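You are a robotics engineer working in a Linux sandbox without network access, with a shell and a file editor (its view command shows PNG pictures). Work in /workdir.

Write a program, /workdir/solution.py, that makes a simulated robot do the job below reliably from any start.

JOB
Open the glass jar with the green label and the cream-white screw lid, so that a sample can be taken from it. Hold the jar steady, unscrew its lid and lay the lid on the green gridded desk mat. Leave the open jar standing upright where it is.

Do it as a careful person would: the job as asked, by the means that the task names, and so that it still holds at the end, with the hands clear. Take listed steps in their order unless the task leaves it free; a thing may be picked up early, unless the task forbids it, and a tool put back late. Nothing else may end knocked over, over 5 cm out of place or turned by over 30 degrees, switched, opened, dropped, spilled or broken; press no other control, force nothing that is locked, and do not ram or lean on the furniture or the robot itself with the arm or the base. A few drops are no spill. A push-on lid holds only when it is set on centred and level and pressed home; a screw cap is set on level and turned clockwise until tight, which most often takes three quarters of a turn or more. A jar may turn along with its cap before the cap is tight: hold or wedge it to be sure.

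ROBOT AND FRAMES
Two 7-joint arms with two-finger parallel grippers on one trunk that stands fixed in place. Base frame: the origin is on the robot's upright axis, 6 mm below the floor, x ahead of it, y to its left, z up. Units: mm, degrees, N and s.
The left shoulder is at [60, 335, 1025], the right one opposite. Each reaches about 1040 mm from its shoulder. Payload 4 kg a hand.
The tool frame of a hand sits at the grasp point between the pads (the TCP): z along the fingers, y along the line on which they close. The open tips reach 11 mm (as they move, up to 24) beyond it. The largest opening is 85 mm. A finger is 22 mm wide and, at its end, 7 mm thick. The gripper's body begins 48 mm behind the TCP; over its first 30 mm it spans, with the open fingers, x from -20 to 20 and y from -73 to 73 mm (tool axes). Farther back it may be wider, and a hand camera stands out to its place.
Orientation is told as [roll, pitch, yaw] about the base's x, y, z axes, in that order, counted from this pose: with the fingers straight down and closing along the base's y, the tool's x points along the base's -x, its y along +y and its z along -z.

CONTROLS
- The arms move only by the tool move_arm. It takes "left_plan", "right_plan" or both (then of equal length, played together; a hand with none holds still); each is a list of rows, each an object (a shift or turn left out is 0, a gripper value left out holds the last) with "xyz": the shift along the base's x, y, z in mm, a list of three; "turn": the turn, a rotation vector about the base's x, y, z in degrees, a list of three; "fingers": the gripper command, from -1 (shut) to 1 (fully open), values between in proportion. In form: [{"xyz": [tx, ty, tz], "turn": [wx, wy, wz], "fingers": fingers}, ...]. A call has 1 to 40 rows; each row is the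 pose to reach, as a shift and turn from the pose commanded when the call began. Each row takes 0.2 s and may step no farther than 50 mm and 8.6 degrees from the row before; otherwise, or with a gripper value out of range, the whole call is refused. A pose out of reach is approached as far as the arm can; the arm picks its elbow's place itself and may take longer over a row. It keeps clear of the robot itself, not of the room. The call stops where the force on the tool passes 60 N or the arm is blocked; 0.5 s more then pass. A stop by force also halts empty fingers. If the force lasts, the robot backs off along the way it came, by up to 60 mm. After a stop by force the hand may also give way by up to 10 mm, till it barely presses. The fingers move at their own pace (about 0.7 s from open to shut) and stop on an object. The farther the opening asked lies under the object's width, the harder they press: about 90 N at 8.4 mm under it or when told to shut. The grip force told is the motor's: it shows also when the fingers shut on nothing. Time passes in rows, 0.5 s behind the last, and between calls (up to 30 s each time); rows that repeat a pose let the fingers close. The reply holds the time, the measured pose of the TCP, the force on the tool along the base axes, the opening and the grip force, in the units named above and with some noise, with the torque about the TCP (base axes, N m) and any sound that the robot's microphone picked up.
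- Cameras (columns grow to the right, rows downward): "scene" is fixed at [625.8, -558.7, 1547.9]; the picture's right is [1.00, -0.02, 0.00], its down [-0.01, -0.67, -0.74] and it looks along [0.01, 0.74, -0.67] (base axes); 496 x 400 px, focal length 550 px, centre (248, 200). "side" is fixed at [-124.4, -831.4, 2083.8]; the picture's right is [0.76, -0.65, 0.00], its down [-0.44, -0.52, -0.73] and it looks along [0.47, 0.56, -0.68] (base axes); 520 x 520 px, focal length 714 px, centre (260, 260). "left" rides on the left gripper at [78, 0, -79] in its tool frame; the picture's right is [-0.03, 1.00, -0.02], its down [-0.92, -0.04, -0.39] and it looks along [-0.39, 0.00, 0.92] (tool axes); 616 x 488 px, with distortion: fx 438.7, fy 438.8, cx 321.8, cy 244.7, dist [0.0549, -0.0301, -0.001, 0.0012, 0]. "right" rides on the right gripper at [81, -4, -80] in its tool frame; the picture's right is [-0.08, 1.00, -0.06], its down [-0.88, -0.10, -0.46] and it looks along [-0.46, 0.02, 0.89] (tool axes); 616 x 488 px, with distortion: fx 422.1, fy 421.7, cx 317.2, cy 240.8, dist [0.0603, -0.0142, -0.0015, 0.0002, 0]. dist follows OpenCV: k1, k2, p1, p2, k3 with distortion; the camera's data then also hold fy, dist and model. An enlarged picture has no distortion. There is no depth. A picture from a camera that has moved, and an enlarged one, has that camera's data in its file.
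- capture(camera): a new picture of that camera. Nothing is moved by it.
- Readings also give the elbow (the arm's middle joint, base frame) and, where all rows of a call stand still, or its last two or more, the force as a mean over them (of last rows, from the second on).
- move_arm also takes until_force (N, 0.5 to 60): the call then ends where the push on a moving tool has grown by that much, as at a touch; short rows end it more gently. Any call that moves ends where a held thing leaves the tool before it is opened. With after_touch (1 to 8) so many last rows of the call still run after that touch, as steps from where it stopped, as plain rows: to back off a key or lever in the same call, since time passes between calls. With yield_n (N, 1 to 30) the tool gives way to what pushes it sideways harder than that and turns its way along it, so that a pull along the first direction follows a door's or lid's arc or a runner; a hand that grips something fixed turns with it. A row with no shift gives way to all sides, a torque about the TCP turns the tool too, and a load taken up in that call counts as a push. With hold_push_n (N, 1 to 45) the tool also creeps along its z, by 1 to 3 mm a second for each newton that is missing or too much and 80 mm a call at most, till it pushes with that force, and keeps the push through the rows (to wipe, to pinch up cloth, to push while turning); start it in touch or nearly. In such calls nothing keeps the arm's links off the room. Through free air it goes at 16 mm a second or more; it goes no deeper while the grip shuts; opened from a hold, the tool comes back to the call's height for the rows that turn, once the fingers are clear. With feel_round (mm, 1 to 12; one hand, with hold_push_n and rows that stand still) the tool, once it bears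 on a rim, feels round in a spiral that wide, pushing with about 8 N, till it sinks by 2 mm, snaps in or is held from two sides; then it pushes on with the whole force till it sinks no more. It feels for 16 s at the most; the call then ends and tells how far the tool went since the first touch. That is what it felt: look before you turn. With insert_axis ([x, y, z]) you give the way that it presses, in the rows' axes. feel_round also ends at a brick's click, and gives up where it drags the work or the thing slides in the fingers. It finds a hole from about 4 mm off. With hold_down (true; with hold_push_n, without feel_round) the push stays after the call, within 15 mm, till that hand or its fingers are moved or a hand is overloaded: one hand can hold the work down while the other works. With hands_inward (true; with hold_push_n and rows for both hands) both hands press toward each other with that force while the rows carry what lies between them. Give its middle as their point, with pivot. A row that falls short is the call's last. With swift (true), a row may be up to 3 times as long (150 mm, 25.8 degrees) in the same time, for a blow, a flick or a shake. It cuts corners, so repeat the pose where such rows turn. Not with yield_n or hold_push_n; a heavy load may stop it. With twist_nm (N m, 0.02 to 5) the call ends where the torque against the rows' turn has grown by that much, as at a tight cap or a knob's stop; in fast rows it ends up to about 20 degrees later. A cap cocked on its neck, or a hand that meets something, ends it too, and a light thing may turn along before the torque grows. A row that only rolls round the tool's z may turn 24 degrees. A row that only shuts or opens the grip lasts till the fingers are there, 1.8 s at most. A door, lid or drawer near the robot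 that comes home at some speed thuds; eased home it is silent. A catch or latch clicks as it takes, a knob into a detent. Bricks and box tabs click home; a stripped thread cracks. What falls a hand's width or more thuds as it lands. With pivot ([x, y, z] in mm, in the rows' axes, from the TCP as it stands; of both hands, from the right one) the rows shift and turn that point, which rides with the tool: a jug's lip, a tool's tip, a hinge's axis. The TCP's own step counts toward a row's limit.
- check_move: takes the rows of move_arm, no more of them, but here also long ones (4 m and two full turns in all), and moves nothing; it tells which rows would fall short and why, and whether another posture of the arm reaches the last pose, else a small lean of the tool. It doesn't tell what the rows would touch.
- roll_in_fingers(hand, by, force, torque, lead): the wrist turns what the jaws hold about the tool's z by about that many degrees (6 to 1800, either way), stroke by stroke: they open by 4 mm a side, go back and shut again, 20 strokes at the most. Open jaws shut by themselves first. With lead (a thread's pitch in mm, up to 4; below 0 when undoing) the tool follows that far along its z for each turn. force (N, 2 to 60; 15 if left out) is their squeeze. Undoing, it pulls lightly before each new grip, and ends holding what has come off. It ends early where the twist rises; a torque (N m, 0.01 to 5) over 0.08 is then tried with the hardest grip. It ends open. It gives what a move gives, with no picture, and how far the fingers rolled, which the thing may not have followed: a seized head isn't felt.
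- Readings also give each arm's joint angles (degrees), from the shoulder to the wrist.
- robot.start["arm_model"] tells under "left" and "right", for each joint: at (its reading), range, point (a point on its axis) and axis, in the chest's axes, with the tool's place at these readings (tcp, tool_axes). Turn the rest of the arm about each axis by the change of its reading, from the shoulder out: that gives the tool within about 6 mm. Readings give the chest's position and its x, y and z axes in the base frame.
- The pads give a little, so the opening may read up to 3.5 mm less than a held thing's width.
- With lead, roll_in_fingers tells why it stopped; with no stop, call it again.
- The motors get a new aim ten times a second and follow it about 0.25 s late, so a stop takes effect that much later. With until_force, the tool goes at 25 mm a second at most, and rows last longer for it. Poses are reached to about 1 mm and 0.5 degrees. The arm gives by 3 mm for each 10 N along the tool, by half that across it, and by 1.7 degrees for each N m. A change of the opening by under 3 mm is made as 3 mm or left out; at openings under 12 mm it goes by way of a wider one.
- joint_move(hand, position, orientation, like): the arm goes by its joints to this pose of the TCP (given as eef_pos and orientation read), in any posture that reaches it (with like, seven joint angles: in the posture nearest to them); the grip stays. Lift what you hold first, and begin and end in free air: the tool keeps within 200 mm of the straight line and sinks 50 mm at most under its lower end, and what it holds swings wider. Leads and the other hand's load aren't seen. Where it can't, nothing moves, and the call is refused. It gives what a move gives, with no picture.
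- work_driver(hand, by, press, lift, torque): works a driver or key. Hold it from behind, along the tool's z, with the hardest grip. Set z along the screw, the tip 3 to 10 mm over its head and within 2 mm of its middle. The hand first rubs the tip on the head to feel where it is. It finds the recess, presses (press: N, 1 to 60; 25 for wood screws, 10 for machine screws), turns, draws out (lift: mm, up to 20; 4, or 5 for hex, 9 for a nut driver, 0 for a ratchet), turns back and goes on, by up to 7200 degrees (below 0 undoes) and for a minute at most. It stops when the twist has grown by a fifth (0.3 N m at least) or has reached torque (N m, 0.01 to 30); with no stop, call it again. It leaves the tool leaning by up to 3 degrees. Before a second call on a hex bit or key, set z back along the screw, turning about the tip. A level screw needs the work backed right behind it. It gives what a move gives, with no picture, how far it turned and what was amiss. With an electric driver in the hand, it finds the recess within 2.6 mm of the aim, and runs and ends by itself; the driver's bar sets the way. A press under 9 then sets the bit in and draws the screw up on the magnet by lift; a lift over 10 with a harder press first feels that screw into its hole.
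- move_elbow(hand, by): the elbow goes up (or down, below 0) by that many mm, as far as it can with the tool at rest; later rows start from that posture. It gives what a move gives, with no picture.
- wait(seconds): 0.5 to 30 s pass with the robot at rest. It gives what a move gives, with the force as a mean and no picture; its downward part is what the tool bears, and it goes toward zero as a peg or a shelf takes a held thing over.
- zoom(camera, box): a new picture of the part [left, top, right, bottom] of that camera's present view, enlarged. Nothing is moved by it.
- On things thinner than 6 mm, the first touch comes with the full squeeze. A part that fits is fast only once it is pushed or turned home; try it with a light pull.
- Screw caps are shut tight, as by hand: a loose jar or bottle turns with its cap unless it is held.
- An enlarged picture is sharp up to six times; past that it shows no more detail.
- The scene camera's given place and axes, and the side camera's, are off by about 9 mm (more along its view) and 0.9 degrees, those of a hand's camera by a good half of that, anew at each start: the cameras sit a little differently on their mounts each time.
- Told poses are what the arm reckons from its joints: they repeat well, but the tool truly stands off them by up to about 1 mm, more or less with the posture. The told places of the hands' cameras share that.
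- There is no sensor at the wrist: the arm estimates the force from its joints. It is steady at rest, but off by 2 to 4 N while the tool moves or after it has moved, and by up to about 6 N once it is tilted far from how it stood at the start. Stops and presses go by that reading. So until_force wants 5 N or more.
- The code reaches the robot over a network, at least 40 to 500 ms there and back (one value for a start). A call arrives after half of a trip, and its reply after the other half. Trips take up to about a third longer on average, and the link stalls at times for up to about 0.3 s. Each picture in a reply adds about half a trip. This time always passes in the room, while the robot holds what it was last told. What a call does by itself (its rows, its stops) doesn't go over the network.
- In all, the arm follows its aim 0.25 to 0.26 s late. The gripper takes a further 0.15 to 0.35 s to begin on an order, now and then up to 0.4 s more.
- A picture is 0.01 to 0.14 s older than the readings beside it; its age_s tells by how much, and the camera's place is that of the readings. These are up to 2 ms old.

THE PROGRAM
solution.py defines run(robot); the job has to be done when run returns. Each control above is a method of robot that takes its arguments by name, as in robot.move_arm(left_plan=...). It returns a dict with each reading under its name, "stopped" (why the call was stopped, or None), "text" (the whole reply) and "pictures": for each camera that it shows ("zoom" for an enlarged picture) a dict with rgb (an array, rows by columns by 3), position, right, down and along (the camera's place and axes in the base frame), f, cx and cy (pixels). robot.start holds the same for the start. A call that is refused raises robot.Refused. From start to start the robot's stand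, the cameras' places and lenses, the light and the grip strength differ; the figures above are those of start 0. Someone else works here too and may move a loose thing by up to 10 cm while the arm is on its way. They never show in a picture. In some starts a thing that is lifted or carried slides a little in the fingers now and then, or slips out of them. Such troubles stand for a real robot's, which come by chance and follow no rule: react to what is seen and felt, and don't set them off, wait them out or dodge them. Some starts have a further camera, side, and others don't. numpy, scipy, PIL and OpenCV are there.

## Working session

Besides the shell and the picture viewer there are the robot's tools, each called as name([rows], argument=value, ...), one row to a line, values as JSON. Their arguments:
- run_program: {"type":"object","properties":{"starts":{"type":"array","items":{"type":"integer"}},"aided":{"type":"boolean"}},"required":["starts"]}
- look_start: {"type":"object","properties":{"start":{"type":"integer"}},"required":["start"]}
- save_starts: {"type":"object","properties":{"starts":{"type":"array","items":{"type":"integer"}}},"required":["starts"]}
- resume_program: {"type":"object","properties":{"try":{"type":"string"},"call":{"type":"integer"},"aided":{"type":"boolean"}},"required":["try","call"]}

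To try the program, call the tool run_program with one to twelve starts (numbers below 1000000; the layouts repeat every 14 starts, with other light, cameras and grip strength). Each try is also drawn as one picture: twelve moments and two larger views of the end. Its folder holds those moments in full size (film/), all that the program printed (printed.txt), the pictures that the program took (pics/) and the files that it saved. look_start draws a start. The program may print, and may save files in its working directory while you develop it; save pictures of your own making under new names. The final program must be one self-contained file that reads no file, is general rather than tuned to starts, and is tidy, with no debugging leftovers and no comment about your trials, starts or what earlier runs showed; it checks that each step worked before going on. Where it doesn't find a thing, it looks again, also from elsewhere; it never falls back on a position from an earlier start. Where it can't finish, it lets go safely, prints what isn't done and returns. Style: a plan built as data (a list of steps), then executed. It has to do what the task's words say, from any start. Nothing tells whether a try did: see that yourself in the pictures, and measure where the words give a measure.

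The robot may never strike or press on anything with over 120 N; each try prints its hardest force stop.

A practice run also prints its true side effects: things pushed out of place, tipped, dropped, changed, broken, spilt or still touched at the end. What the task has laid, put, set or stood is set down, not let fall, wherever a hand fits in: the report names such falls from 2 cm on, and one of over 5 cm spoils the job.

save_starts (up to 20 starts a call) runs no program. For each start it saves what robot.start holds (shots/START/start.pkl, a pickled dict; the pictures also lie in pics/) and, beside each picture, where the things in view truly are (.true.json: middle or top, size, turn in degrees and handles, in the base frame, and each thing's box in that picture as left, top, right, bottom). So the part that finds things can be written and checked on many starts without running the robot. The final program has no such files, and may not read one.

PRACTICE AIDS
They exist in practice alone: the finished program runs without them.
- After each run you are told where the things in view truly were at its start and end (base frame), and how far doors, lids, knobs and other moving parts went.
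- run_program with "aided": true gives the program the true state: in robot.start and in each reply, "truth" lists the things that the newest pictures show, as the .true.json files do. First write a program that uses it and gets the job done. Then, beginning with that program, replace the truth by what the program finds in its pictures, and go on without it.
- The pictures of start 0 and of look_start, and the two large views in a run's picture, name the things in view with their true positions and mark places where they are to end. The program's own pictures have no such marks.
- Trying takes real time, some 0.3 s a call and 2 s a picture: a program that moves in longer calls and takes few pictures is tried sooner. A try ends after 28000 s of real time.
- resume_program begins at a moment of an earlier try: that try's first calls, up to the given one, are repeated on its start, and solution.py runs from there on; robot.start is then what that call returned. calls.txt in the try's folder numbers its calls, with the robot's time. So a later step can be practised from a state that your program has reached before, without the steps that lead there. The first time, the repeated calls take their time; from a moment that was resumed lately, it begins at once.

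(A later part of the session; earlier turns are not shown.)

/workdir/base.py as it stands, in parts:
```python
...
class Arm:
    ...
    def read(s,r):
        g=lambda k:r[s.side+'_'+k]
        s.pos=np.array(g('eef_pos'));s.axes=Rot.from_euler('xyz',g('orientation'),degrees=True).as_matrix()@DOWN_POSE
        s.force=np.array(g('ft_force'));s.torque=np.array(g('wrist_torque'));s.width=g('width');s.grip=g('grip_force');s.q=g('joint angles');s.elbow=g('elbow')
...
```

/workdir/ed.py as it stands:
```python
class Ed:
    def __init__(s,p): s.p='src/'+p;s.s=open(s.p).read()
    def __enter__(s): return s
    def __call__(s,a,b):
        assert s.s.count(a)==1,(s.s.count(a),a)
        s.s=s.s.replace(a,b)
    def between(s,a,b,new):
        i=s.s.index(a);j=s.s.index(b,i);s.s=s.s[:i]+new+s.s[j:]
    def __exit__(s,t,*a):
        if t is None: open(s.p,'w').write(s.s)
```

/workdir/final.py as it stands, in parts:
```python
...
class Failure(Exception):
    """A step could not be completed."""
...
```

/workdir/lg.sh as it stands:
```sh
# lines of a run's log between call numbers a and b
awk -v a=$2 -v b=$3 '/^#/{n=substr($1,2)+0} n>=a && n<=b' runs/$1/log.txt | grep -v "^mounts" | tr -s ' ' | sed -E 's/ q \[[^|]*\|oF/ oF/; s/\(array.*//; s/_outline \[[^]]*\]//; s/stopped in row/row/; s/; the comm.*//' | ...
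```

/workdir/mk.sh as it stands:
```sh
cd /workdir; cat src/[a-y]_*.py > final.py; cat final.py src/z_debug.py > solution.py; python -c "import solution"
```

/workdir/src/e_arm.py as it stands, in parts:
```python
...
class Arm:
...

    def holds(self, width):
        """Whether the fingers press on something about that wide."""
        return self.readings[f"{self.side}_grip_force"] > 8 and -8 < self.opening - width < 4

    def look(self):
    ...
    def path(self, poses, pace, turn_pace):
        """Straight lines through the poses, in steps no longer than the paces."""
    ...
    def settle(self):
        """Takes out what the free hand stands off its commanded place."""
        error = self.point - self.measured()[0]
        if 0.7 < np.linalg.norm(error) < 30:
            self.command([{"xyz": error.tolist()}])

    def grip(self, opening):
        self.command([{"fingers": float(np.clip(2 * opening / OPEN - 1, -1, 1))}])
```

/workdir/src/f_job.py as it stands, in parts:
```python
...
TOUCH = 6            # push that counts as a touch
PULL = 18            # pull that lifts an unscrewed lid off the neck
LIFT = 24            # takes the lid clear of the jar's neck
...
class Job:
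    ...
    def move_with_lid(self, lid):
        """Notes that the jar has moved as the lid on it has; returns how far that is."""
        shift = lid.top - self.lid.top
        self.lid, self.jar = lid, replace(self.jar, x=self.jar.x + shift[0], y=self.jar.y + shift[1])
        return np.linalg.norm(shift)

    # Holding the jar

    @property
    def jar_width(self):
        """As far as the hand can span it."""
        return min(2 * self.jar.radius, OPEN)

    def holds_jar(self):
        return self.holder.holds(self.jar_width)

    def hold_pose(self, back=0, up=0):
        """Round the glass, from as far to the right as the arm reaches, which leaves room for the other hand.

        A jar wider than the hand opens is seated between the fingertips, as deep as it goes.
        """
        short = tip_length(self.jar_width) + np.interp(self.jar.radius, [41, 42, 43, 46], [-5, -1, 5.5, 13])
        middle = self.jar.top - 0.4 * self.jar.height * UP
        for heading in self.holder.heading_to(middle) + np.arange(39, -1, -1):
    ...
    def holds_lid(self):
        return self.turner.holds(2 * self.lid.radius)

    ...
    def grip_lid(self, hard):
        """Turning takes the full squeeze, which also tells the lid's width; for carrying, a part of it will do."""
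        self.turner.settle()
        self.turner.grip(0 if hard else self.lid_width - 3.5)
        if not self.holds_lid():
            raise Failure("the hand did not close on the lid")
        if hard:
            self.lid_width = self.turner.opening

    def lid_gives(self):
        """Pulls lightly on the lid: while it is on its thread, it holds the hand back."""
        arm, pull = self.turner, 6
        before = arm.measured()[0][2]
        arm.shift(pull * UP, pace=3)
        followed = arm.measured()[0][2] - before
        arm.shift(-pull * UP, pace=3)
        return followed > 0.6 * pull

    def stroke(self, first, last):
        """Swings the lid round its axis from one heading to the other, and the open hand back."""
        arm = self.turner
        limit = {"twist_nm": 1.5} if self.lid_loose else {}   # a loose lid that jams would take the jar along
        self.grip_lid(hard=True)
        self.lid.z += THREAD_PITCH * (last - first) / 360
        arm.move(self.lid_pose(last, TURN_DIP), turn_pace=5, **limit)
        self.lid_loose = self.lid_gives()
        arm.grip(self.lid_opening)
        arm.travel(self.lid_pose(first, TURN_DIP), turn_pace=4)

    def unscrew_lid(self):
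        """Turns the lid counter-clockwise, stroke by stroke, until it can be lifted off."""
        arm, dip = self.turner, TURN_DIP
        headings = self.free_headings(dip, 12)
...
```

run_program(starts=[205], aided=true)

```text
start 205: the program ran to its end; ended at 271 s after 169 calls; force stops 0; side effects: none; picture: runs/022_start205/film.png
truly, at the start (base frame, mm): mayonnaise jar middle [808.0, 19.0, 836.0], turned -84.0 degrees
truly, at the end (base frame, mm): mayonnaise jar middle [808.0, 19.0, 836.0], turned -84.0 degrees; computer mouse middle [841.0, -115.0, 794.0], turned -14.0 degrees; drawing tablet middle [841.0, -70.0, 772.0], turned -83.0 degrees; lid middle [795.0, 127.0, 775.0], turned -159.0 degrees; gridded desk mat middle [840.0, -124.0, 766.0], turned -84.0 degrees; desk thermometer middle [722.0, 230.0, 783.0], turned -84.0 degrees; keyboard space key middle [945.0, 108.0, 900.0], slid to -0.0 (shut 0.0, open 2.0); folded glasses middle [772.0, 251.0, 786.0], turned -79.0 degrees; keyboard n key middle [970.0, 98.0, 900.0], slid to -0.0 (shut 0.0, open 2.0); keyboard b key middle [968.0, 116.0, 900.0], slid to -0.0 (shut 0.0, open 2.0); keyboard v key middle [965.0, 135.0, 900.0], slid to -0.0 (shut 0.0, open 2.0); keyboard c key middle [963.0, 153.0, 900.0], slid to -0.0 (shut 0.0, open 2.0); keyboard scan key middle [1018.0, -80.0, 900.0], slid to -0.0 (shut 0.0, open 2.0); keyboard middle [991.0, 25.0, 891.0], turned -84.0 degrees; keyboard x key middle [961.0, 171.0, 900.0], slid to -0.0 (shut 0.0, open 2.0); keyboard m key middle [995.0, 32.0, 900.0], slid to -0.0 (shut 0.0, open 2.0)
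truly, parts that move: desk lamp head turns from -70 (shut) to 15 (open) degrees: -0 at the start, -0 to -0 on the way, -0 at the end; keyboard space key slides from 0 (shut) to 2 (open) mm: -0 at the start, -0 to -0 on the way, -0 at the end; keyboard n key slides from 0 (shut) to 2 (open) mm: -0 at the start, -0 to -0 on the way, -0 at the end; keyboard b key slides from 0 (shut) to 2 (open) mm: -0 at the start, -0 to -0 on the way, -0 at the end; keyboard v key slides from 0 (shut) to 2 (open) mm: -0 at the start, -0 to -0 on the way, -0 at the end; keyboard c key slides from 0 (shut) to 2 (open) mm: -0 at the start, -0 to -0 on the way, -0 at the end; keyboard x key slides from 0 (shut) to 2 (open) mm: -0 at the start, -0 to -0 on the way, -0 at the end; keyboard k key slides from 0 (shut) to 2 (open) mm: -0 at the start, -0 to -0 on the way, -0 at the end
Done: the jar stands open and its lid lies on the mat.
```

```bash
cd /workdir && sed -n '132,150p' runs/021_start205/calls.txt | tr '\n' ';'; grep -E "grip (0|6[0-9]) " runs/022_start205/log.txt | sed -E 's/ p \[.* w / w /; s/ q .*//' | tr '\n' ';'; cat > solution.py <<'EOF'
def run(robot):
    s=robot.start
    print({k:s[k] for k in('t','left_width','left_grip_force','left_eef_pos','left_ft_force','stopped')})
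    s=robot.wait(seconds=1)
    print({k:s[k] for k in('t','left_width','left_grip_force','left_eef_pos','left_ft_force','stopped')})
EOF
```

```text
132 211.5 s move_arm;133 214.7 s move_arm;134 216.9 s move_arm;135 218.4 s move_arm;136 219.9 s move_arm;137 221.4 s move_arm;138 222.8 s move_arm;139 224.3 s move_arm;140 225.9 s move_arm;141 226.3 s capture;142 226.9 s capture;143 230.2 s move_arm;144 231.3 s move_arm;145 237.2 s move_arm;146 238.8 s move_arm;147 241.2 s move_arm;148 242.7 s move_arm;149 246.2 s move_arm;150 248.5 s move_arm;#50 76.7 r n1 grip 69 w 78.8/20;#65 97.2 l n1 grip 0 w 65.5/22;#74 111.9 l n1 grip 0 w 67.1/22;#84 128.2 l n1 grip 0 w 66.3/22;#94 144.4 l n1 grip 0 w 66.8/22;#103 159.8 l n1 grip 0 w 66.8/21;#113 175.8 l n1 grip 0 w 66.3/22;#122 190.9 l n1 grip 0 w 67.1/22;#132 207.1 l n1 grip 0 w 66.3/22;#145 227.8 l n1 grip 63 w 66.8/21;
```

resume_program(try="021_start205", call=145, aided=true)

```text
start 205: the program ran to its end; ended at 239 s after 1 calls; force stops 0; side effects: mayonnaise jar is still touched; mayonnaise jar/cap is still touched; picture: runs/023_start205/film.png
truly, at the start (base frame, mm): mayonnaise jar middle [808.0, 19.0, 836.0], turned -84.0 degrees
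truly, at the end (base frame, mm): mayonnaise jar middle [808.0, 19.0, 836.0], turned -84.0 degrees; lid middle [808.0, 19.0, 894.0], turned -146.0 degrees; drawing tablet middle [841.0, -70.0, 772.0], turned -83.0 degrees; computer mouse middle [841.0, -115.0, 794.0], turned -14.0 degrees; keyboard space key middle [945.0, 108.0, 900.0], slid to -0.0 (shut 0.0, open 2.0); gridded desk mat middle [840.0, -124.0, 766.0], turned -84.0 degrees; keyboard n key middle [970.0, 98.0, 900.0], slid to -0.0 (shut 0.0, open 2.0); keyboard middle [991.0, 25.0, 891.0], turned -84.0 degrees; keyboard b key middle [968.0, 116.0, 900.0], slid to -0.0 (shut 0.0, open 2.0); keyboard l key middle [993.0, 50.0, 900.0], slid to -0.0 (shut 0.0, open 2.0); keyboard m key middle [995.0, 32.0, 900.0], slid to -0.0 (shut 0.0, open 2.0); keyboard k key middle [991.0, 69.0, 900.0], slid to -0.0 (shut 0.0, open 2.0); keyboard j key middle [989.0, 87.0, 900.0], slid to -0.0 (shut 0.0, open 2.0); keyboard v key middle [965.0, 135.0, 900.0], slid to -0.0 (shut 0.0, open 2.0); keyboard h key middle [987.0, 106.0, 900.0], slid to -0.0 (shut 0.0, open 2.0); keyboard c key middle [963.0, 153.0, 900.0], slid to -0.0 (shut 0.0, open 2.0)
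truly, parts that move: desk lamp head turns from -70 (shut) to 15 (open) degrees: -0 at the start, -0 to -0 on the way, -0 at the end; keyboard space key slides from 0 (shut) to 2 (open) mm: -0 at the start, -0 to -0 on the way, -0 at the end; keyboard n key slides from 0 (shut) to 2 (open) mm: -0 at the start, -0 to -0 on the way, -0 at the end; keyboard b key slides from 0 (shut) to 2 (open) mm: -0 at the start, -0 to -0 on the way, -0 at the end; keyboard v key slides from 0 (shut) to 2 (open) mm: -0 at the start, -0 to -0 on the way, -0 at the end; keyboard c key slides from 0 (shut) to 2 (open) mm: -0 at the start, -0 to -0 on the way, -0 at the end; keyboard x key slides from 0 (shut) to 2 (open) mm: -0 at the start, -0 to -0 on the way, -0 at the end; keyboard k key slides from 0 (shut) to 2 (open) mm: -0 at the start, -0 to -0 on the way, -0 at the end
{'t': 237.2, 'left_width': 66.3, 'left_grip_force': 5.4, 'left_eef_pos': [806.5, 20.8, 909.0], 'left_ft_force': [-0.9, -2.4, 1.8], 'stopped': None}
{'t': 239.1, 'left_width': 66.3, 'left_grip_force': 6.6, 'left_eef_pos': [806.5, 20.8, 909.0], 'left_ft_force': [-0.9, -2.5, 1.8], 'stopped': None}
```

```bash
cd /workdir && sed -n '120,134p' runs/021_start205/calls.txt | tr '\n' ';'; echo; sh lg.sh 022_start205 130 146
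```

```text
120 191.5 s move_arm;121 193.0 s move_arm;122 194.1 s move_arm;123 196.3 s move_arm;124 198.8 s move_arm;125 200.3 s move_arm;126 201.8 s move_arm;127 203.2 s move_arm;128 204.8 s move_arm;129 206.3 s move_arm;130 207.8 s move_arm;131 209.3 s move_arm;132 211.5 s move_arm;133 214.7 s move_arm;134 216.9 s move_arm;
#130 203.9 l n3 [0.3 0.4 0. ] p [806.4 20.8 900.6] F [-2.5 0.7 2.9] Tz 0.23 w 79.3/0 oF [0.6 4.4 2. ] ow 78.8 
#131 205.0 l n1 [0.2 0.9 0.1] p [806.4 23.2 900.5] F [-1. 0. 2.] Tz 0.17 w 79.3/0 oF [0.8 4.7 2. ] ow 78.8 
#132 207.1 l n1 grip 0 p [806.3 23.1 900.7] F [0.9 0.9 1.8] Tz 0.14 w 66.3/22 oF [0. 4.3 2. ] ow 78.8 
#133 209.6 l n8 [-1.2 -1.5 0.5] p [804.8 21.2 901.7] F [-0.7 1.4 3.8] Tz -0.14 w 66.3/22 oF [1. 4.2 2.5] ow 78.8 
#134 211.1 l n3 [0. 0. 6.] p [805.3 20.9 906.8] F [-2.1 1.1 2.7] Tz -0.05 w 66.3/22 oF [0.4 4.1 2.5] ow 78.8 
#135 212.6 l n3 [ 0. 0. -6.] p [805.3 21.4 901.9] F [-1.4 1.8 2.6] Tz -0.04 w 66.3/22 oF [0.7 4.1 1.9] ow 78.8 
 lid_gives True
#136 214.2 l n1 grip 79 p [805.1 21. 901.6] F [-2.2 0.5 3.1] Tz -0.13 w 78.5/0 oF [0.9 4.2 1.7] ow 78.8 
#137 215.7 l n3 [0.3 0.4 0. ] p [805.7 20.3 901.4] F [-1.6 -0.6 2.7] Tz 0.06 w 78.5/0 oF [0.8 5.1 2.4] ow 78.8 
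#138 217.3 l n3 [0.3 0.4 0. ] p [805.5 21.2 902. ] F [0. 1. 2.7] Tz -0.13 w 78.5/0 oF [1.7 5.2 1.8] ow 78.8 
#139 218.8 l n3 [0.3 0.4 0. ] p [805.5 22. 901.5] F [0.3 1. 3.2] Tz -0.01 w 78.5/0 oF [1.6 4.8 1.9] ow 78.8 
#140 220.2 l n3 [0.3 0.4 0. ] p [806.4 22.1 901. ] F [0.9 1. 2.9] Tz -0.18 w 78.5/0 oF [1. 5. 1.1] ow 78.8 
 FIT#142 lid [808.5 19.3 901.9] [67.5 16.8] moved [ 0.3 0.2 -1. ] q 0.90 err [ 0.5 0.3 -0.1] [67.0, 67.0, 16.0] -148.0 0
 HEAD (60, 28) -58 -39
#143 224.4 l n10 [-0.4 -0.4 7. ] p [806.3 22.1 908.1] F [-0.3 -1. 0.2] Tz 0.19 w 78.5/0 oF [0.9 6.1 1.6] ow 78.8 
#144 225.5 l n1 [-0.1 -0.9 0.1] p [805.6 20.9 908.4] F [-0.8 -1.3 2.2] Tz 0.14 w 78.5/0 oF [0.8 6. 1.9] ow 78.8 
#145 227.8 l n1 grip 63 p [806.1 21.3 908.7] F [-0.8 1. 3.1] Tz 0.07 w 66.8/21 oF [1.5 4.6 1.7] ow 78.8 
#146 231.2 l n13 [ 0. 0. 24.] p [805.8 21.6 932.3] F [-0.7 -0.9 2.4] Tz 0.03 w 66.8/21 oF [0.1 4.1 0.4] ow 78.8 
 SPOT [795.2 127.7 765.9] heading -53 desk -83.3 share [79.3] 
```

resume_program(try="021_start205", call=133, aided=true)

```text
start 205: the program ran to its end; ended at 217 s after 1 calls; force stops 0; side effects: mayonnaise jar is still touched; mayonnaise jar/cap is still touched; picture: runs/024_start205/film.png
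truly, at the start (base frame, mm): mayonnaise jar middle [808.0, 19.0, 836.0], turned -84.0 degrees
truly, at the end (base frame, mm): mayonnaise jar middle [808.0, 18.0, 836.0], turned -84.0 degrees; lid middle [809.0, 18.0, 894.0], turned -147.0 degrees; drawing tablet middle [841.0, -70.0, 772.0], turned -83.0 degrees; computer mouse middle [841.0, -115.0, 794.0], turned -14.0 degrees; gridded desk mat middle [840.0, -124.0, 766.0], turned -84.0 degrees; keyboard space key middle [945.0, 108.0, 900.0], slid to -0.0 (shut 0.0, open 2.0); keyboard n key middle [970.0, 98.0, 900.0], slid to -0.0 (shut 0.0, open 2.0); keyboard middle [991.0, 25.0, 891.0], turned -84.0 degrees; keyboard b key middle [968.0, 116.0, 900.0], slid to -0.0 (shut 0.0, open 2.0); keyboard m key middle [995.0, 32.0, 900.0], slid to -0.0 (shut 0.0, open 2.0); keyboard l key middle [993.0, 50.0, 900.0], slid to -0.0 (shut 0.0, open 2.0); keyboard k key middle [991.0, 69.0, 900.0], slid to -0.0 (shut 0.0, open 2.0); keyboard j key middle [989.0, 87.0, 900.0], slid to -0.0 (shut 0.0, open 2.0); keyboard v key middle [965.0, 135.0, 900.0], slid to -0.0 (shut 0.0, open 2.0); keyboard h key middle [987.0, 106.0, 900.0], slid to -0.0 (shut 0.0, open 2.0); keyboard c key middle [963.0, 153.0, 900.0], slid to -0.0 (shut 0.0, open 2.0)
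truly, parts that move: desk lamp head turns from -70 (shut) to 15 (open) degrees: -0 at the start, -0 to -0 on the way, -0 at the end; keyboard space key slides from 0 (shut) to 2 (open) mm: -0 at the start, -0 to -0 on the way, -0 at the end; keyboard n key slides from 0 (shut) to 2 (open) mm: -0 at the start, -0 to -0 on the way, -0 at the end; keyboard b key slides from 0 (shut) to 2 (open) mm: -0 at the start, -0 to -0 on the way, -0 at the end; keyboard v key slides from 0 (shut) to 2 (open) mm: -0 at the start, -0 to -0 on the way, -0 at the end; keyboard c key slides from 0 (shut) to 2 (open) mm: -0 at the start, -0 to -0 on the way, -0 at the end; keyboard x key slides from 0 (shut) to 2 (open) mm: -0 at the start, -0 to -0 on the way, -0 at the end; keyboard k key slides from 0 (shut) to 2 (open) mm: -0 at the start, -0 to -0 on the way, -0 at the end
{'t': 214.7, 'left_width': 66.3, 'left_grip_force': 22.0, 'left_eef_pos': [806.7, 20.0, 903.8], 'left_ft_force': [-5.5, 2.0, 5.2], 'stopped': None}
{'t': 216.6, 'left_width': 66.3, 'left_grip_force': 21.9, 'left_eef_pos': [806.8, 20.0, 903.8], 'left_ft_force': [-5.2, 1.9, 5.1], 'stopped': None}
```

```bash
cd /workdir && cat > /tmp/e.py <<'EOF'
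import sys; sys.path.insert(0,'/workdir')
from ed import Ed
with Ed('e_arm.py') as rep:
    rep('''    def holds(self, width):
        """Whether the fingers press on something about that wide."""
        return self.readings[f"{self.side}_grip_force"] > 8 and -8 < self.opening - width < 4
''','''    @property
    def squeeze(self):
        return self.readings[f"{self.side}_grip_force"]

    def holds(self, width):
        """Whether the fingers press on something about that wide."""
        return self.squeeze > 4 and -8 < self.opening - width < 4
''')
with Ed('f_job.py') as rep:
    rep.between('''        self.turner.settle()
        self.turner.grip(0 if hard''','''    def lid_gives''','''        arm = self.turner
        arm.settle()
        for opening in [0] if hard else [self.lid_width - 3.5, self.lid_width - 7]:
            arm.grip(opening)
            if self.holds_lid() and arm.squeeze > FIRM:
                break
        else:
            raise Failure("the hand did not close on the lid")
        if hard:
            self.lid_width = arm.opening

''')
    rep('''PULL = 18 ''','''FIRM = 12            # squeeze that carries the lid safely
PULL = 18 ''')
EOF
python /tmp/e.py && sh mk.sh; cat runs/01[369]_*/log.txt runs/02[02]_*/log.txt | grep -oE " w [0-9.]+/[0-9]+" | awk -F/ '{print $2}' | sort -n | uniq -c | head -14 | tr '\n' ';'
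```

```text
   1165 0;      3 14;      3 15;     13 16;      2 17;     16 18;      3 19;     10 20;     16 21;     45 22;      4 23;     10 24;     24 25;      8 29;
```

```bash
cd /workdir && cp final.py solution.py && awk 'length>120' solution.py; python - <<'EOF'
import ast,re
s=open('/workdir/solution.py').read();t=ast.parse(s)
names=[n.name for n in ast.walk(t) if isinstance(n,(ast.FunctionDef,ast.ClassDef))]+[x.id for n in t.body if isinstance(n,ast.Assign) for x in ast.walk(n.targets[0]) if isinstance(x,ast.Name)]+[a.asname or a.name for n in t.body if isinstance(n,(ast.Import,ast.ImportFrom)) for a in n.names]
print('unused',[n for n in names if len(re.findall(r'\b'+n+r'\b',s))<2]);print(re.findall(r'open\(|truth|pickle|sleep',s))
EOF
```

```text
unused []
[]
```

run_program(starts=[3012,3013,4070,4071,5199,6286,7321,8455,9512,10681,11712,12835])

```text
start 3012: the program ran to its end; ended at 262 s after 179 calls; force stops 0; side effects: none; picture: runs/025_start3012/film.png
truly, at the start (base frame, mm): mayonnaise jar middle [700.0, -15.0, 804.0], turned -93.0 degrees; desk thermometer middle [650.0, 213.0, 750.0], turned -91.0 degrees; desk lamp head middle [673.0, -387.0, 1231.0], turned to -0.0 degrees (shut -70.0, open 15.0); lid middle [700.0, -15.0, 862.0], turned -93.0 degrees; colour pencil middle [615.0, -353.0, 735.0], turned 169.0 degrees; folded glasses middle [704.0, 210.0, 750.0], turned -88.0 degrees; desk lamp upper arm middle [646.0, -526.0, 1151.0], turned to -0.1 degrees (shut -30.0, open 30.0); colour pencil middle [647.0, -396.0, 735.0], turned 153.0 degrees; plug charger middle [697.0, -339.0, 743.0], turned -73.0 degrees; computer mouse middle [710.0, -146.0, 759.0], turned -23.0 degrees; desk lamp lower arm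 middle [642.0, -586.0, 967.0], turned to -0.0 degrees (shut -35.0, open 10.0); pocket notebook middle [695.0, 372.0, 751.0], turned -85.0 degrees; binder clip middle [737.0, -285.0, 740.0], turned -63.0 degrees; desk lamp push switch middle [626.0, -488.0, 753.0], slid to -0.0 (shut 0.0, open 2.0); pocket notebook middle [695.0, 375.0, 742.0], turned -93.0 degrees; gridded desk mat middle [707.0, -156.0, 731.0], turned -93.0 degrees
truly, at the end (base frame, mm): mayonnaise jar middle [700.0, -15.0, 804.0], turned -94.0 degrees; computer mouse middle [710.0, -146.0, 759.0], turned -23.0 degrees; drawing tablet middle [717.0, -103.0, 736.0], turned -92.0 degrees; gridded desk mat middle [707.0, -156.0, 731.0], turned -93.0 degrees; lid middle [704.0, 95.0, 741.0], turned -167.0 degrees; keyboard scan key middle [882.0, -143.0, 859.0], slid to -0.0 (shut 0.0, open 2.0); desk thermometer middle [650.0, 213.0, 750.0], turned -91.0 degrees; keyboard space key middle [844.0, 47.0, 859.0], slid to -0.0 (shut 0.0, open 2.0); keyboard save key middle [879.0, -199.0, 859.0], slid to -0.0 (shut 0.0, open 2.0); keyboard middle [874.0, -39.0, 851.0], turned -93.0 degrees; binder clip middle [737.0, -285.0, 740.0], turned -63.0 degrees; keyboard m key middle [879.0, -33.0, 859.0], slid to -0.0 (shut 0.0, open 2.0); folded glasses middle [704.0, 210.0, 750.0], turned -88.0 degrees; keyboard enter key middle [893.0, -74.0, 859.0], slid to -0.0 (shut 0.0, open 2.0); keyboard l key middle [880.0, -15.0, 859.0], slid to -0.0 (shut 0.0, open 2.0); plug charger middle [697.0, -339.0, 743.0], turned -73.0 degrees
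truly, parts that move: desk lamp head turns from -70 (shut) to 15 (open) degrees: -0 at the start, -0 to -0 on the way, -0 at the end; desk lamp upper arm turns from -30 (shut) to 30 (open) degrees: -0.1 at the start, -0.1 to -0.1 on the way, -0.1 at the end; desk lamp lower arm turns from -35 (shut) to 10 (open) degrees: -0 at the start, -0 to -0 on the way, -0 at the end; desk lamp push switch slides from 0 (shut) to 2 (open) mm: -0 at the start, -0 to -0 on the way, -0 at the end; keyboard space key slides from 0 (shut) to 2 (open) mm: -0 at the start, -0 to -0 on the way, -0 at the end; keyboard w key slides from 0 (shut) to 2 (open) mm: -0 at the start, -0 to -0 on the way, -0 at the end; keyboard x key slides from 0 (shut) to 2 (open) mm: -0 at the start, -0 to -0 on the way, -0 at the end; keyboard c key slides from 0 (shut) to 2 (open) mm: -0 at the start, -0 to -0 on the way, -0 at the end
Done: the jar stands open and its lid lies on the mat.

start 3013: the program ran to its end; ended at 249 s after 183 calls; force stops 0; side effects: none; picture: runs/025_start3013/film.png
truly, at the start (base frame, mm): mayonnaise jar middle [903.0, -14.0, 819.0], turned -49.0 degrees; key case middle [700.0, 375.0, 1176.0], turned -49.0 degrees; pocket notebook middle [623.0, 272.0, 771.0], turned -36.0 degrees; pocket notebook middle [620.0, 275.0, 762.0], turned -44.0 degrees; pocket notebook middle [618.0, 278.0, 753.0], turned -52.0 degrees; desk thermometer middle [699.0, 118.0, 770.0], turned -36.0 degrees; coiled headphone lead middle [783.0, 447.0, 1129.0], turned -49.0 degrees; folded glasses middle [744.0, 151.0, 768.0], turned -44.0 degrees
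truly, at the end (base frame, mm): mayonnaise jar middle [902.0, -15.0, 819.0], turned -47.0 degrees; keyboard space key middle [963.0, 134.0, 881.0], slid to -0.0 (shut 0.0, open 2.0); lid middle [840.0, 73.0, 760.0], turned -95.0 degrees; desk thermometer middle [699.0, 118.0, 770.0], turned -36.0 degrees; keyboard x key middle [941.0, 195.0, 881.0], slid to -0.0 (shut 0.0, open 2.0); keyboard c key middle [953.0, 181.0, 881.0], slid to -0.0 (shut 0.0, open 2.0); folded glasses middle [744.0, 151.0, 768.0], turned -44.0 degrees; keyboard w key middle [929.0, 208.0, 881.0], slid to -0.0 (shut 0.0, open 2.0); keyboard v key middle [965.0, 167.0, 881.0], slid to -0.0 (shut 0.0, open 2.0); keyboard b key middle [977.0, 154.0, 881.0], slid to -0.0 (shut 0.0, open 2.0); pin box lid middle [840.0, 216.0, 814.0], turned -49.0 degrees; keyboard n key middle [989.0, 140.0, 881.0], slid to -0.0 (shut 0.0, open 2.0); keyboard d key middle [962.0, 197.0, 881.0], slid to -0.0 (shut 0.0, open 2.0); keyboard s key middle [950.0, 211.0, 881.0], slid to -0.0 (shut 0.0, open 2.0); keyboard f key middle [974.0, 184.0, 881.0], slid to -0.0 (shut 0.0, open 2.0); keyboard q key middle [938.0, 224.0, 881.0], slid to -0.0 (shut 0.0, open 2.0)
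truly, parts that move: keyboard w key slides from 0 (shut) to 2 (open) mm: -0 at the start, -0 to -0 on the way, -0 at the end; keyboard space key slides from 0 (shut) to 2 (open) mm: -0 at the start, -0 to -0 on the way, -0 at the end; keyboard c key slides from 0 (shut) to 2 (open) mm: -0 at the start, -0 to -0 on the way, -0 at the end; keyboard v key slides from 0 (shut) to 2 (open) mm: -0 at the start, -0 to -0 on the way, -0 at the end; keyboard x key slides from 0 (shut) to 2 (open) mm: -0 at the start, -0 to -0 on the way, -0 at the end; keyboard b key slides from 0 (shut) to 2 (open) mm: -0 at the start, -0 to -0 on the way, -0 at the end; keyboard n key slides from 0 (shut) to 2 (open) mm: -0 at the start, -0 to -0 on the way, -0 at the end; keyboard d key slides from 0 (shut) to 2 (open) mm: -0 at the start, -0 to -0 on the way, -0 at the end
Done: the jar stands open and its lid lies on the mat.

start 4070: the program ran to its end; ended at 272 s after 187 calls; force stops 0; side effects: none; picture: runs/025_start4070/film.png
truly, at the start (base frame, mm): mayonnaise jar middle [894.0, 46.0, 839.0], turned -41.0 degrees; pocket notebook middle [570.0, 270.0, 789.0], turned -20.0 degrees; pocket notebook middle [567.0, 272.0, 781.0], turned -28.0 degrees; pocket notebook middle [564.0, 274.0, 773.0], turned -36.0 degrees; key case middle [636.0, 409.0, 1202.0], turned -41.0 degrees; desk thermometer middle [688.0, 141.0, 789.0], turned -41.0 degrees; folded glasses middle [720.0, 205.0, 789.0], turned -23.0 degrees; crumpled tissue middle [696.0, 337.0, 794.0], its own corners [[625.0, 360.0, 801.0], [646.0, 373.0, 774.0], [757.0, 301.0, 786.0], [738.0, 283.0, 813.0]], 29% lying open; coiled phone lead middle [709.0, 307.0, 780.0], turned -41.0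 degrees; coiled headphone lead middle [709.0, 493.0, 1155.0], turned -41.0 degrees; pin box lid middle [798.0, 269.0, 830.0], turned -41.0 degrees
truly, at the end (base frame, mm): mayonnaise jar middle [894.0, 46.0, 839.0], turned -41.0 degrees; keyboard space key middle [933.0, 203.0, 904.0], slid to -0.0 (shut 0.0, open 2.0); lid middle [800.0, 121.0, 780.0], turned -128.0 degrees; desk thermometer middle [688.0, 141.0, 789.0], turned -41.0 degrees; keyboard x key middle [902.0, 261.0, 904.0], slid to -0.0 (shut 0.0, open 2.0); keyboard c key middle [916.0, 249.0, 904.0], slid to -0.0 (shut 0.0, open 2.0); keyboard w key middle [888.0, 273.0, 904.0], slid to -0.0 (shut 0.0, open 2.0); keyboard v key middle [930.0, 237.0, 904.0], slid to -0.0 (shut 0.0, open 2.0); keyboard b key middle [944.0, 225.0, 904.0], slid to -0.0 (shut 0.0, open 2.0); keyboard n key middle [958.0, 213.0, 904.0], slid to -0.0 (shut 0.0, open 2.0); folded glasses middle [720.0, 205.0, 789.0], turned -23.0 degrees; pin box lid middle [798.0, 269.0, 830.0], turned -41.0 degrees; keyboard s key middle [910.0, 279.0, 904.0], slid to -0.0 (shut 0.0, open 2.0); keyboard d key middle [924.0, 267.0, 904.0], slid to -0.0 (shut 0.0, open 2.0); keyboard q key middle [896.0, 291.0, 904.0], slid to -0.0 (shut 0.0, open 2.0); keyboard f key middle [938.0, 255.0, 904.0], slid to -0.0 (shut 0.0, open 2.0)
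truly, parts that move: keyboard w key slides from 0 (shut) to 2 (open) mm: -0 at the start, -0 to -0 on the way, -0 at the end; keyboard x key slides from 0 (shut) to 2 (open) mm: -0 at the start, -0 to -0 on the way, -0 at the end; keyboard space key slides from 0 (shut) to 2 (open) mm: -0 at the start, -0 to -0 on the way, -0 at the end; keyboard c key slides from 0 (shut) to 2 (open) mm: -0 at the start, -0 to -0 on the way, -0 at the end; keyboard v key slides from 0 (shut) to 2 (open) mm: -0 at the start, -0 to -0 on the way, -0 at the end; keyboard b key slides from 0 (shut) to 2 (open) mm: -0 at the start, -0 to -0 on the way, -0 at the end; keyboard n key slides from 0 (shut) to 2 (open) mm: -0 at the start, -0 to -0 on the way, -0 at the end; keyboard d key slides from 0 (shut) to 2 (open) mm: -0 at the start, -0 to -0 on the way, -0 at the end
Done: the jar stands open and its lid lies on the mat.

start 4071: the program ran to its end; ended at 232 s after 181 calls; force stops 0; side effects: none; picture: runs/025_start4071/film.png
truly, at the start (base frame, mm): mayonnaise jar middle [874.0, 38.0, 816.0], turned -44.0 degrees; pocket notebook middle [587.0, 289.0, 766.0], turned -48.0 degrees; pocket notebook middle [585.0, 292.0, 758.0], turned -56.0 degrees; pocket notebook middle [583.0, 295.0, 750.0], turned -64.0 degrees; key case middle [645.0, 402.0, 1164.0], turned -44.0 degrees; desk thermometer middle [690.0, 130.0, 765.0], turned -53.0 degrees; folded glasses middle [706.0, 187.0, 764.0], turned -39.0 degrees; coiled phone lead middle [710.0, 300.0, 756.0], turned -44.0 degrees; crumpled tissue middle [706.0, 329.0, 767.0], its own corners [[641.0, 359.0, 781.0], [659.0, 361.0, 750.0], [754.0, 285.0, 757.0], [756.0, 286.0, 787.0]], 28%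 lying open; pin box lid middle [794.0, 258.0, 805.0], turned -44.0 degrees; coiled headphone lead middle [720.0, 479.0, 1118.0], turned -44.0 degrees; pin box middle [794.0, 258.0, 778.0], turned -44.0 degrees; keyboard w key middle [881.0, 257.0, 875.0], slid to -0.0 (shut 0.0, open 2.0); felt pen middle [744.0, 477.0, 847.0], turned -51.0 degrees; keyboard x key middle [894.0, 245.0, 875.0], slid to -0.0 (shut 0.0, open 2.0); keyboard q key middle [890.0, 274.0, 875.0], slid to -0.0 (shut 0.0, open 2.0)
truly, at the end (base frame, mm): mayonnaise jar middle [875.0, 38.0, 816.0], turned -44.0 degrees; keyboard space key middle [921.0, 188.0, 875.0], slid to -0.0 (shut 0.0, open 2.0); desk thermometer middle [690.0, 130.0, 765.0], turned -53.0 degrees; lid middle [814.0, 112.0, 756.0], turned -110.0 degrees; keyboard x key middle [894.0, 245.0, 875.0], slid to -0.0 (shut 0.0, open 2.0); keyboard c key middle [907.0, 233.0, 875.0], slid to -0.0 (shut 0.0, open 2.0); keyboard w key middle [881.0, 257.0, 875.0], slid to -0.0 (shut 0.0, open 2.0); keyboard v key middle [920.0, 220.0, 875.0], slid to -0.0 (shut 0.0, open 2.0); keyboard b key middle [933.0, 208.0, 875.0], slid to -0.0 (shut 0.0, open 2.0); folded glasses middle [706.0, 187.0, 764.0], turned -39.0 degrees; keyboard n key middle [945.0, 196.0, 875.0], slid to -0.0 (shut 0.0, open 2.0); pin box lid middle [794.0, 258.0, 805.0], turned -44.0 degrees; keyboard s key middle [902.0, 262.0, 875.0], slid to -0.0 (shut 0.0, open 2.0); keyboard d key middle [915.0, 249.0, 875.0], slid to -0.0 (shut 0.0, open 2.0); keyboard q key middle [890.0, 274.0, 875.0], slid to -0.0 (shut 0.0, open 2.0); keyboard f key middle [928.0, 237.0, 875.0], slid to -0.0 (shut 0.0, open 2.0)
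truly, parts that move: keyboard w key slides from 0 (shut) to 2 (open) mm: -0 at the start, -0 to -0 on the way, -0 at the end; keyboard x key slides from 0 (shut) to 2 (open) mm: -0 at the start, -0 to -0 on the way, -0 at the end; keyboard q key slides from 0 (shut) to 2 (open) mm: -0 at the start, -0 to -0 on the way, -0 at the end; keyboard space key slides from 0 (shut) to 2 (open) mm: -0 at the start, -0 to -0 on the way, -0 at the end; keyboard c key slides from 0 (shut) to 2 (open) mm: -0 at the start, -0 to -0 on the way, -0 at the end; keyboard v key slides from 0 (shut) to 2 (open) mm: -0 at the start, -0 to -0 on the way, -0 at the end; keyboard b key slides from 0 (shut) to 2 (open) mm: -0 at the start, -0 to -0 on the way, -0 at the end; keyboard n key slides from 0 (shut) to 2 (open) mm: -0 at the start, -0 to -0 on the way, -0 at the end
Done: the jar stands open and its lid lies on the mat.

start 5199: the program ran to its end; ended at 391 s after 263 calls; force stops 0; side effects: mayonnaise jar was moved or tipped; picture: runs/025_start5199/film.png
truly, at the start (base frame, mm): mayonnaise jar middle [841.0, 0.0, 820.0], turned -89.0 degrees; desk thermometer middle [776.0, 210.0, 772.0], turned -89.0 degrees; folded glasses middle [827.0, 226.0, 772.0], turned -84.0 degrees; lid middle [841.0, 0.0, 871.0], turned -89.0 degrees; colour pencil middle [782.0, -345.0, 758.0], turned 173.0 degrees; computer mouse middle [862.0, -125.0, 780.0], turned -19.0 degrees; pocket notebook middle [805.0, 388.0, 775.0], turned -81.0 degrees; pocket notebook middle [804.0, 391.0, 766.0], turned -89.0 degrees; gridded desk mat middle [860.0, -142.0, 754.0], turned -89.0 degrees; colour pencil middle [820.0, -386.0, 758.0], turned 157.0 degrees; pocket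 notebook middle [804.0, 395.0, 757.0], turned -97.0 degrees; plug charger middle [866.0, -323.0, 766.0], turned -69.0 degrees
truly, at the end (base frame, mm): mayonnaise jar middle [844.0, 100.0, 811.0], turned 140.0 degrees; lid middle [844.0, 100.0, 864.0], turned -110.0 degrees; keyboard space key middle [981.0, 73.0, 883.0], slid to -0.0 (shut 0.0, open 2.0); keyboard c key middle [1003.0, 115.0, 883.0], slid to -0.0 (shut 0.0, open 2.0); keyboard v key middle [1003.0, 97.0, 883.0], slid to -0.0 (shut 0.0, open 2.0); keyboard x key middle [1003.0, 133.0, 883.0], slid to -0.0 (shut 0.0, open 2.0); keyboard b key middle [1004.0, 79.0, 883.0], slid to -0.0 (shut 0.0, open 2.0); keyboard w key middle [1002.0, 151.0, 883.0], slid to -0.0 (shut 0.0, open 2.0); keyboard n key middle [1004.0, 62.0, 883.0], slid to -0.0 (shut 0.0, open 2.0); pin box lid middle [940.0, 214.0, 812.0], turned -89.0 degrees; keyboard f key middle [1021.0, 103.0, 883.0], slid to -0.0 (shut 0.0, open 2.0); keyboard d key middle [1021.0, 121.0, 883.0], slid to -0.0 (shut 0.0, open 2.0); keyboard g key middle [1021.0, 86.0, 883.0], slid to -0.0 (shut 0.0, open 2.0); keyboard s key middle [1020.0, 139.0, 883.0], slid to -0.0 (shut 0.0, open 2.0); keyboard h key middle [1022.0, 68.0, 883.0], slid to -0.0 (shut 0.0, open 2.0); keyboard q key middle [1020.0, 157.0, 883.0], slid to -0.0 (shut 0.0, open 2.0)
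truly, parts that move: keyboard space key slides from 0 (shut) to 2 (open) mm: -0 at the start, -0 to -0 on the way, -0 at the end; keyboard n key slides from 0 (shut) to 2 (open) mm: -0 at the start, -0 to -0 on the way, -0 at the end; keyboard b key slides from 0 (shut) to 2 (open) mm: -0 at the start, -0 to -0 on the way, -0 at the end; keyboard v key slides from 0 (shut) to 2 (open) mm: -0 at the start, -0 to -0 on the way, -0 at the end; keyboard c key slides from 0 (shut) to 2 (open) mm: -0 at the start, -0 to -0 on the way, -0 at the end; keyboard x key slides from 0 (shut) to 2 (open) mm: -0 at the start, -0 to -0 on the way, -0 at the end; keyboard k key slides from 0 (shut) to 2 (open) mm: -0 at the start, -0 to -0 on the way, -0 at the end; keyboard l key slides from 0 (shut) to 2 (open) mm: -0 at the start, -0 to -0 on the way, -0 at the end
Could not lay the lid on the mat: the left hand could not get to its place.
Could not lay the lid on the mat: there is no room to turn the lid.
Could not lay the lid on the mat: the left hand could not get to its place.
Could not lay the lid on the mat: the left hand could not get to its place.
Could not lay the lid on the mat: the left hand could not get to its place.
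Could not lay the lid on the mat: the left hand could not get to its place.
Could not lay the lid on the mat: the left hand could not get to its place.
Not done: lay the lid on the mat; see that the jar stands in its place.

start 6286: the program ran to its end; ended at 223 s after 172 calls; force stops 0; side effects: none; picture: runs/025_start6286/film.png
truly, at the start (base frame, mm): mayonnaise jar middle [859.0, -45.0, 836.0], turned -49.0 degrees; key case middle [654.0, 345.0, 1194.0], turned -49.0 degrees; pocket notebook middle [575.0, 232.0, 788.0], turned -41.0 degrees; pocket notebook middle [573.0, 235.0, 778.0], turned -49.0 degrees; pocket notebook middle [570.0, 238.0, 769.0], turned -57.0 degrees; desk thermometer middle [672.0, 64.0, 786.0], turned -39.0 degrees; folded glasses middle [699.0, 121.0, 783.0], turned -44.0 degrees; coiled headphone lead middle [737.0, 418.0, 1146.0], turned -49.0 degrees; crumpled tissue middle [698.0, 271.0, 792.0], its own corners [[651.0, 327.0, 797.0], [671.0, 303.0, 772.0], [735.0, 216.0, 785.0], [708.0, 210.0, 816.0]], 27% lying open; coiled phone lead middle [713.0, 236.0, 774.0], turned -49.0 degrees
truly, at the end (base frame, mm): mayonnaise jar middle [859.0, -45.0, 836.0], turned -47.0 degrees; keyboard space key middle [919.0, 104.0, 897.0], slid to -0.0 (shut 0.0, open 2.0); desk thermometer middle [672.0, 64.0, 786.0], turned -39.0 degrees; lid middle [796.0, 48.0, 775.0], turned -114.0 degrees; keyboard x key middle [896.0, 164.0, 897.0], slid to -0.0 (shut 0.0, open 2.0); keyboard c key middle [908.0, 151.0, 897.0], slid to -0.0 (shut 0.0, open 2.0); keyboard w key middle [884.0, 178.0, 897.0], slid to -0.0 (shut 0.0, open 2.0); keyboard v key middle [920.0, 137.0, 897.0], slid to -0.0 (shut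 0.0, open 2.0); keyboard b key middle [933.0, 123.0, 897.0], slid to -0.0 (shut 0.0, open 2.0); folded glasses middle [699.0, 121.0, 783.0], turned -44.0 degrees; keyboard n key middle [945.0, 110.0, 897.0], slid to -0.0 (shut 0.0, open 2.0); keyboard d key middle [918.0, 167.0, 897.0], slid to -0.0 (shut 0.0, open 2.0); keyboard s key middle [906.0, 181.0, 897.0], slid to -0.0 (shut 0.0, open 2.0); keyboard f key middle [930.0, 154.0, 897.0], slid to -0.0 (shut 0.0, open 2.0); keyboard q key middle [894.0, 195.0, 897.0], slid to -0.0 (shut 0.0, open 2.0); pin box lid middle [803.0, 194.0, 826.0], turned -34.0 degrees
truly, parts that move: keyboard w key slides from 0 (shut) to 2 (open) mm: -0 at the start, -0 to -0 on the way, -0 at the end; keyboard x key slides from 0 (shut) to 2 (open) mm: -0 at the start, -0 to -0 on the way, -0 at the end; keyboard q key slides from 0 (shut) to 2 (open) mm: -0 at the start, -0 to -0 on the way, -0 at the end; keyboard space key slides from 0 (shut) to 2 (open) mm: -0 at the start, -0 to -0 on the way, -0 at the end; keyboard c key slides from 0 (shut) to 2 (open) mm: -0 at the start, -0 to -0 on the way, -0 at the end; keyboard v key slides from 0 (shut) to 2 (open) mm: -0 at the start, -0 to -0 on the way, -0 at the end; keyboard b key slides from 0 (shut) to 2 (open) mm: -0 at the start, -0 to -0 on the way, -0 at the end; keyboard n key slides from 0 (shut) to 2 (open) mm: -0 at the start, -0 to -0 on the way, -0 at the end
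Done: the jar stands open and its lid lies on the mat.

start 7321: the program ran to its end; ended at 257 s after 179 calls; force stops 0; side effects: none; picture: runs/025_start7321/film.png
truly, at the start (base frame, mm): mayonnaise jar middle [871.0, 43.0, 843.0], turned -42.0 degrees; key case middle [621.0, 411.0, 1203.0], turned -42.0 degrees; pocket notebook middle [555.0, 288.0, 790.0], turned -34.0 degrees; pocket notebook middle [552.0, 291.0, 782.0], turned -42.0 degrees; pocket notebook middle [549.0, 294.0, 774.0], turned -50.0 degrees; desk thermometer middle [649.0, 153.0, 791.0], turned -47.0 degrees; folded glasses middle [691.0, 191.0, 789.0], turned -37.0 degrees; crumpled tissue middle [683.0, 341.0, 795.0], its own corners [[618.0, 372.0, 810.0], [634.0, 374.0, 774.0], [738.0, 296.0, 791.0], [730.0, 295.0, 822.0]], 28% lying open; coiled headphone lead middle [696.0, 494.0, 1155.0], turned -42.0 degrees; coiled phone lead middle [692.0, 308.0, 782.0], turned -42.0 degrees; pin box lid middle [780.0, 268.0, 830.0], turned -42.0 degrees; pin box middle [780.0, 268.0, 803.0], turned -42.0 degrees; felt pen middle [722.0, 478.0, 855.0], turned -5.0 degrees; felt pen middle [746.0, 473.0, 876.0], turned -5.0 degrees; felt pen middle [724.0, 504.0, 861.0], turned -4.0 degrees; keyboard w key middle [870.0, 270.0, 904.0], slid to -0.0 (shut 0.0, open 2.0)
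truly, at the end (base frame, mm): mayonnaise jar middle [870.0, 43.0, 843.0], turned -43.0 degrees; keyboard space key middle [914.0, 200.0, 904.0], slid to -0.0 (shut 0.0, open 2.0); lid middle [791.0, 117.0, 781.0], turned -120.0 degrees; keyboard x key middle [884.0, 258.0, 904.0], slid to -0.0 (shut 0.0, open 2.0); keyboard c key middle [898.0, 245.0, 904.0], slid to -0.0 (shut 0.0, open 2.0); keyboard w key middle [870.0, 270.0, 904.0], slid to -0.0 (shut 0.0, open 2.0); keyboard v key middle [911.0, 233.0, 904.0], slid to -0.0 (shut 0.0, open 2.0); keyboard b key middle [925.0, 221.0, 904.0], slid to -0.0 (shut 0.0, open 2.0); desk thermometer middle [649.0, 153.0, 791.0], turned -47.0 degrees; folded glasses middle [691.0, 191.0, 789.0], turned -37.0 degrees; keyboard n key middle [939.0, 208.0, 904.0], slid to -0.0 (shut 0.0, open 2.0); pin box lid middle [780.0, 268.0, 830.0], turned -42.0 degrees; keyboard s key middle [892.0, 275.0, 904.0], slid to -0.0 (shut 0.0, open 2.0); keyboard d key middle [906.0, 263.0, 904.0], slid to -0.0 (shut 0.0, open 2.0); keyboard q key middle [878.0, 288.0, 904.0], slid to -0.0 (shut 0.0, open 2.0); keyboard f key middle [919.0, 251.0, 904.0], slid to -0.0 (shut 0.0, open 2.0)
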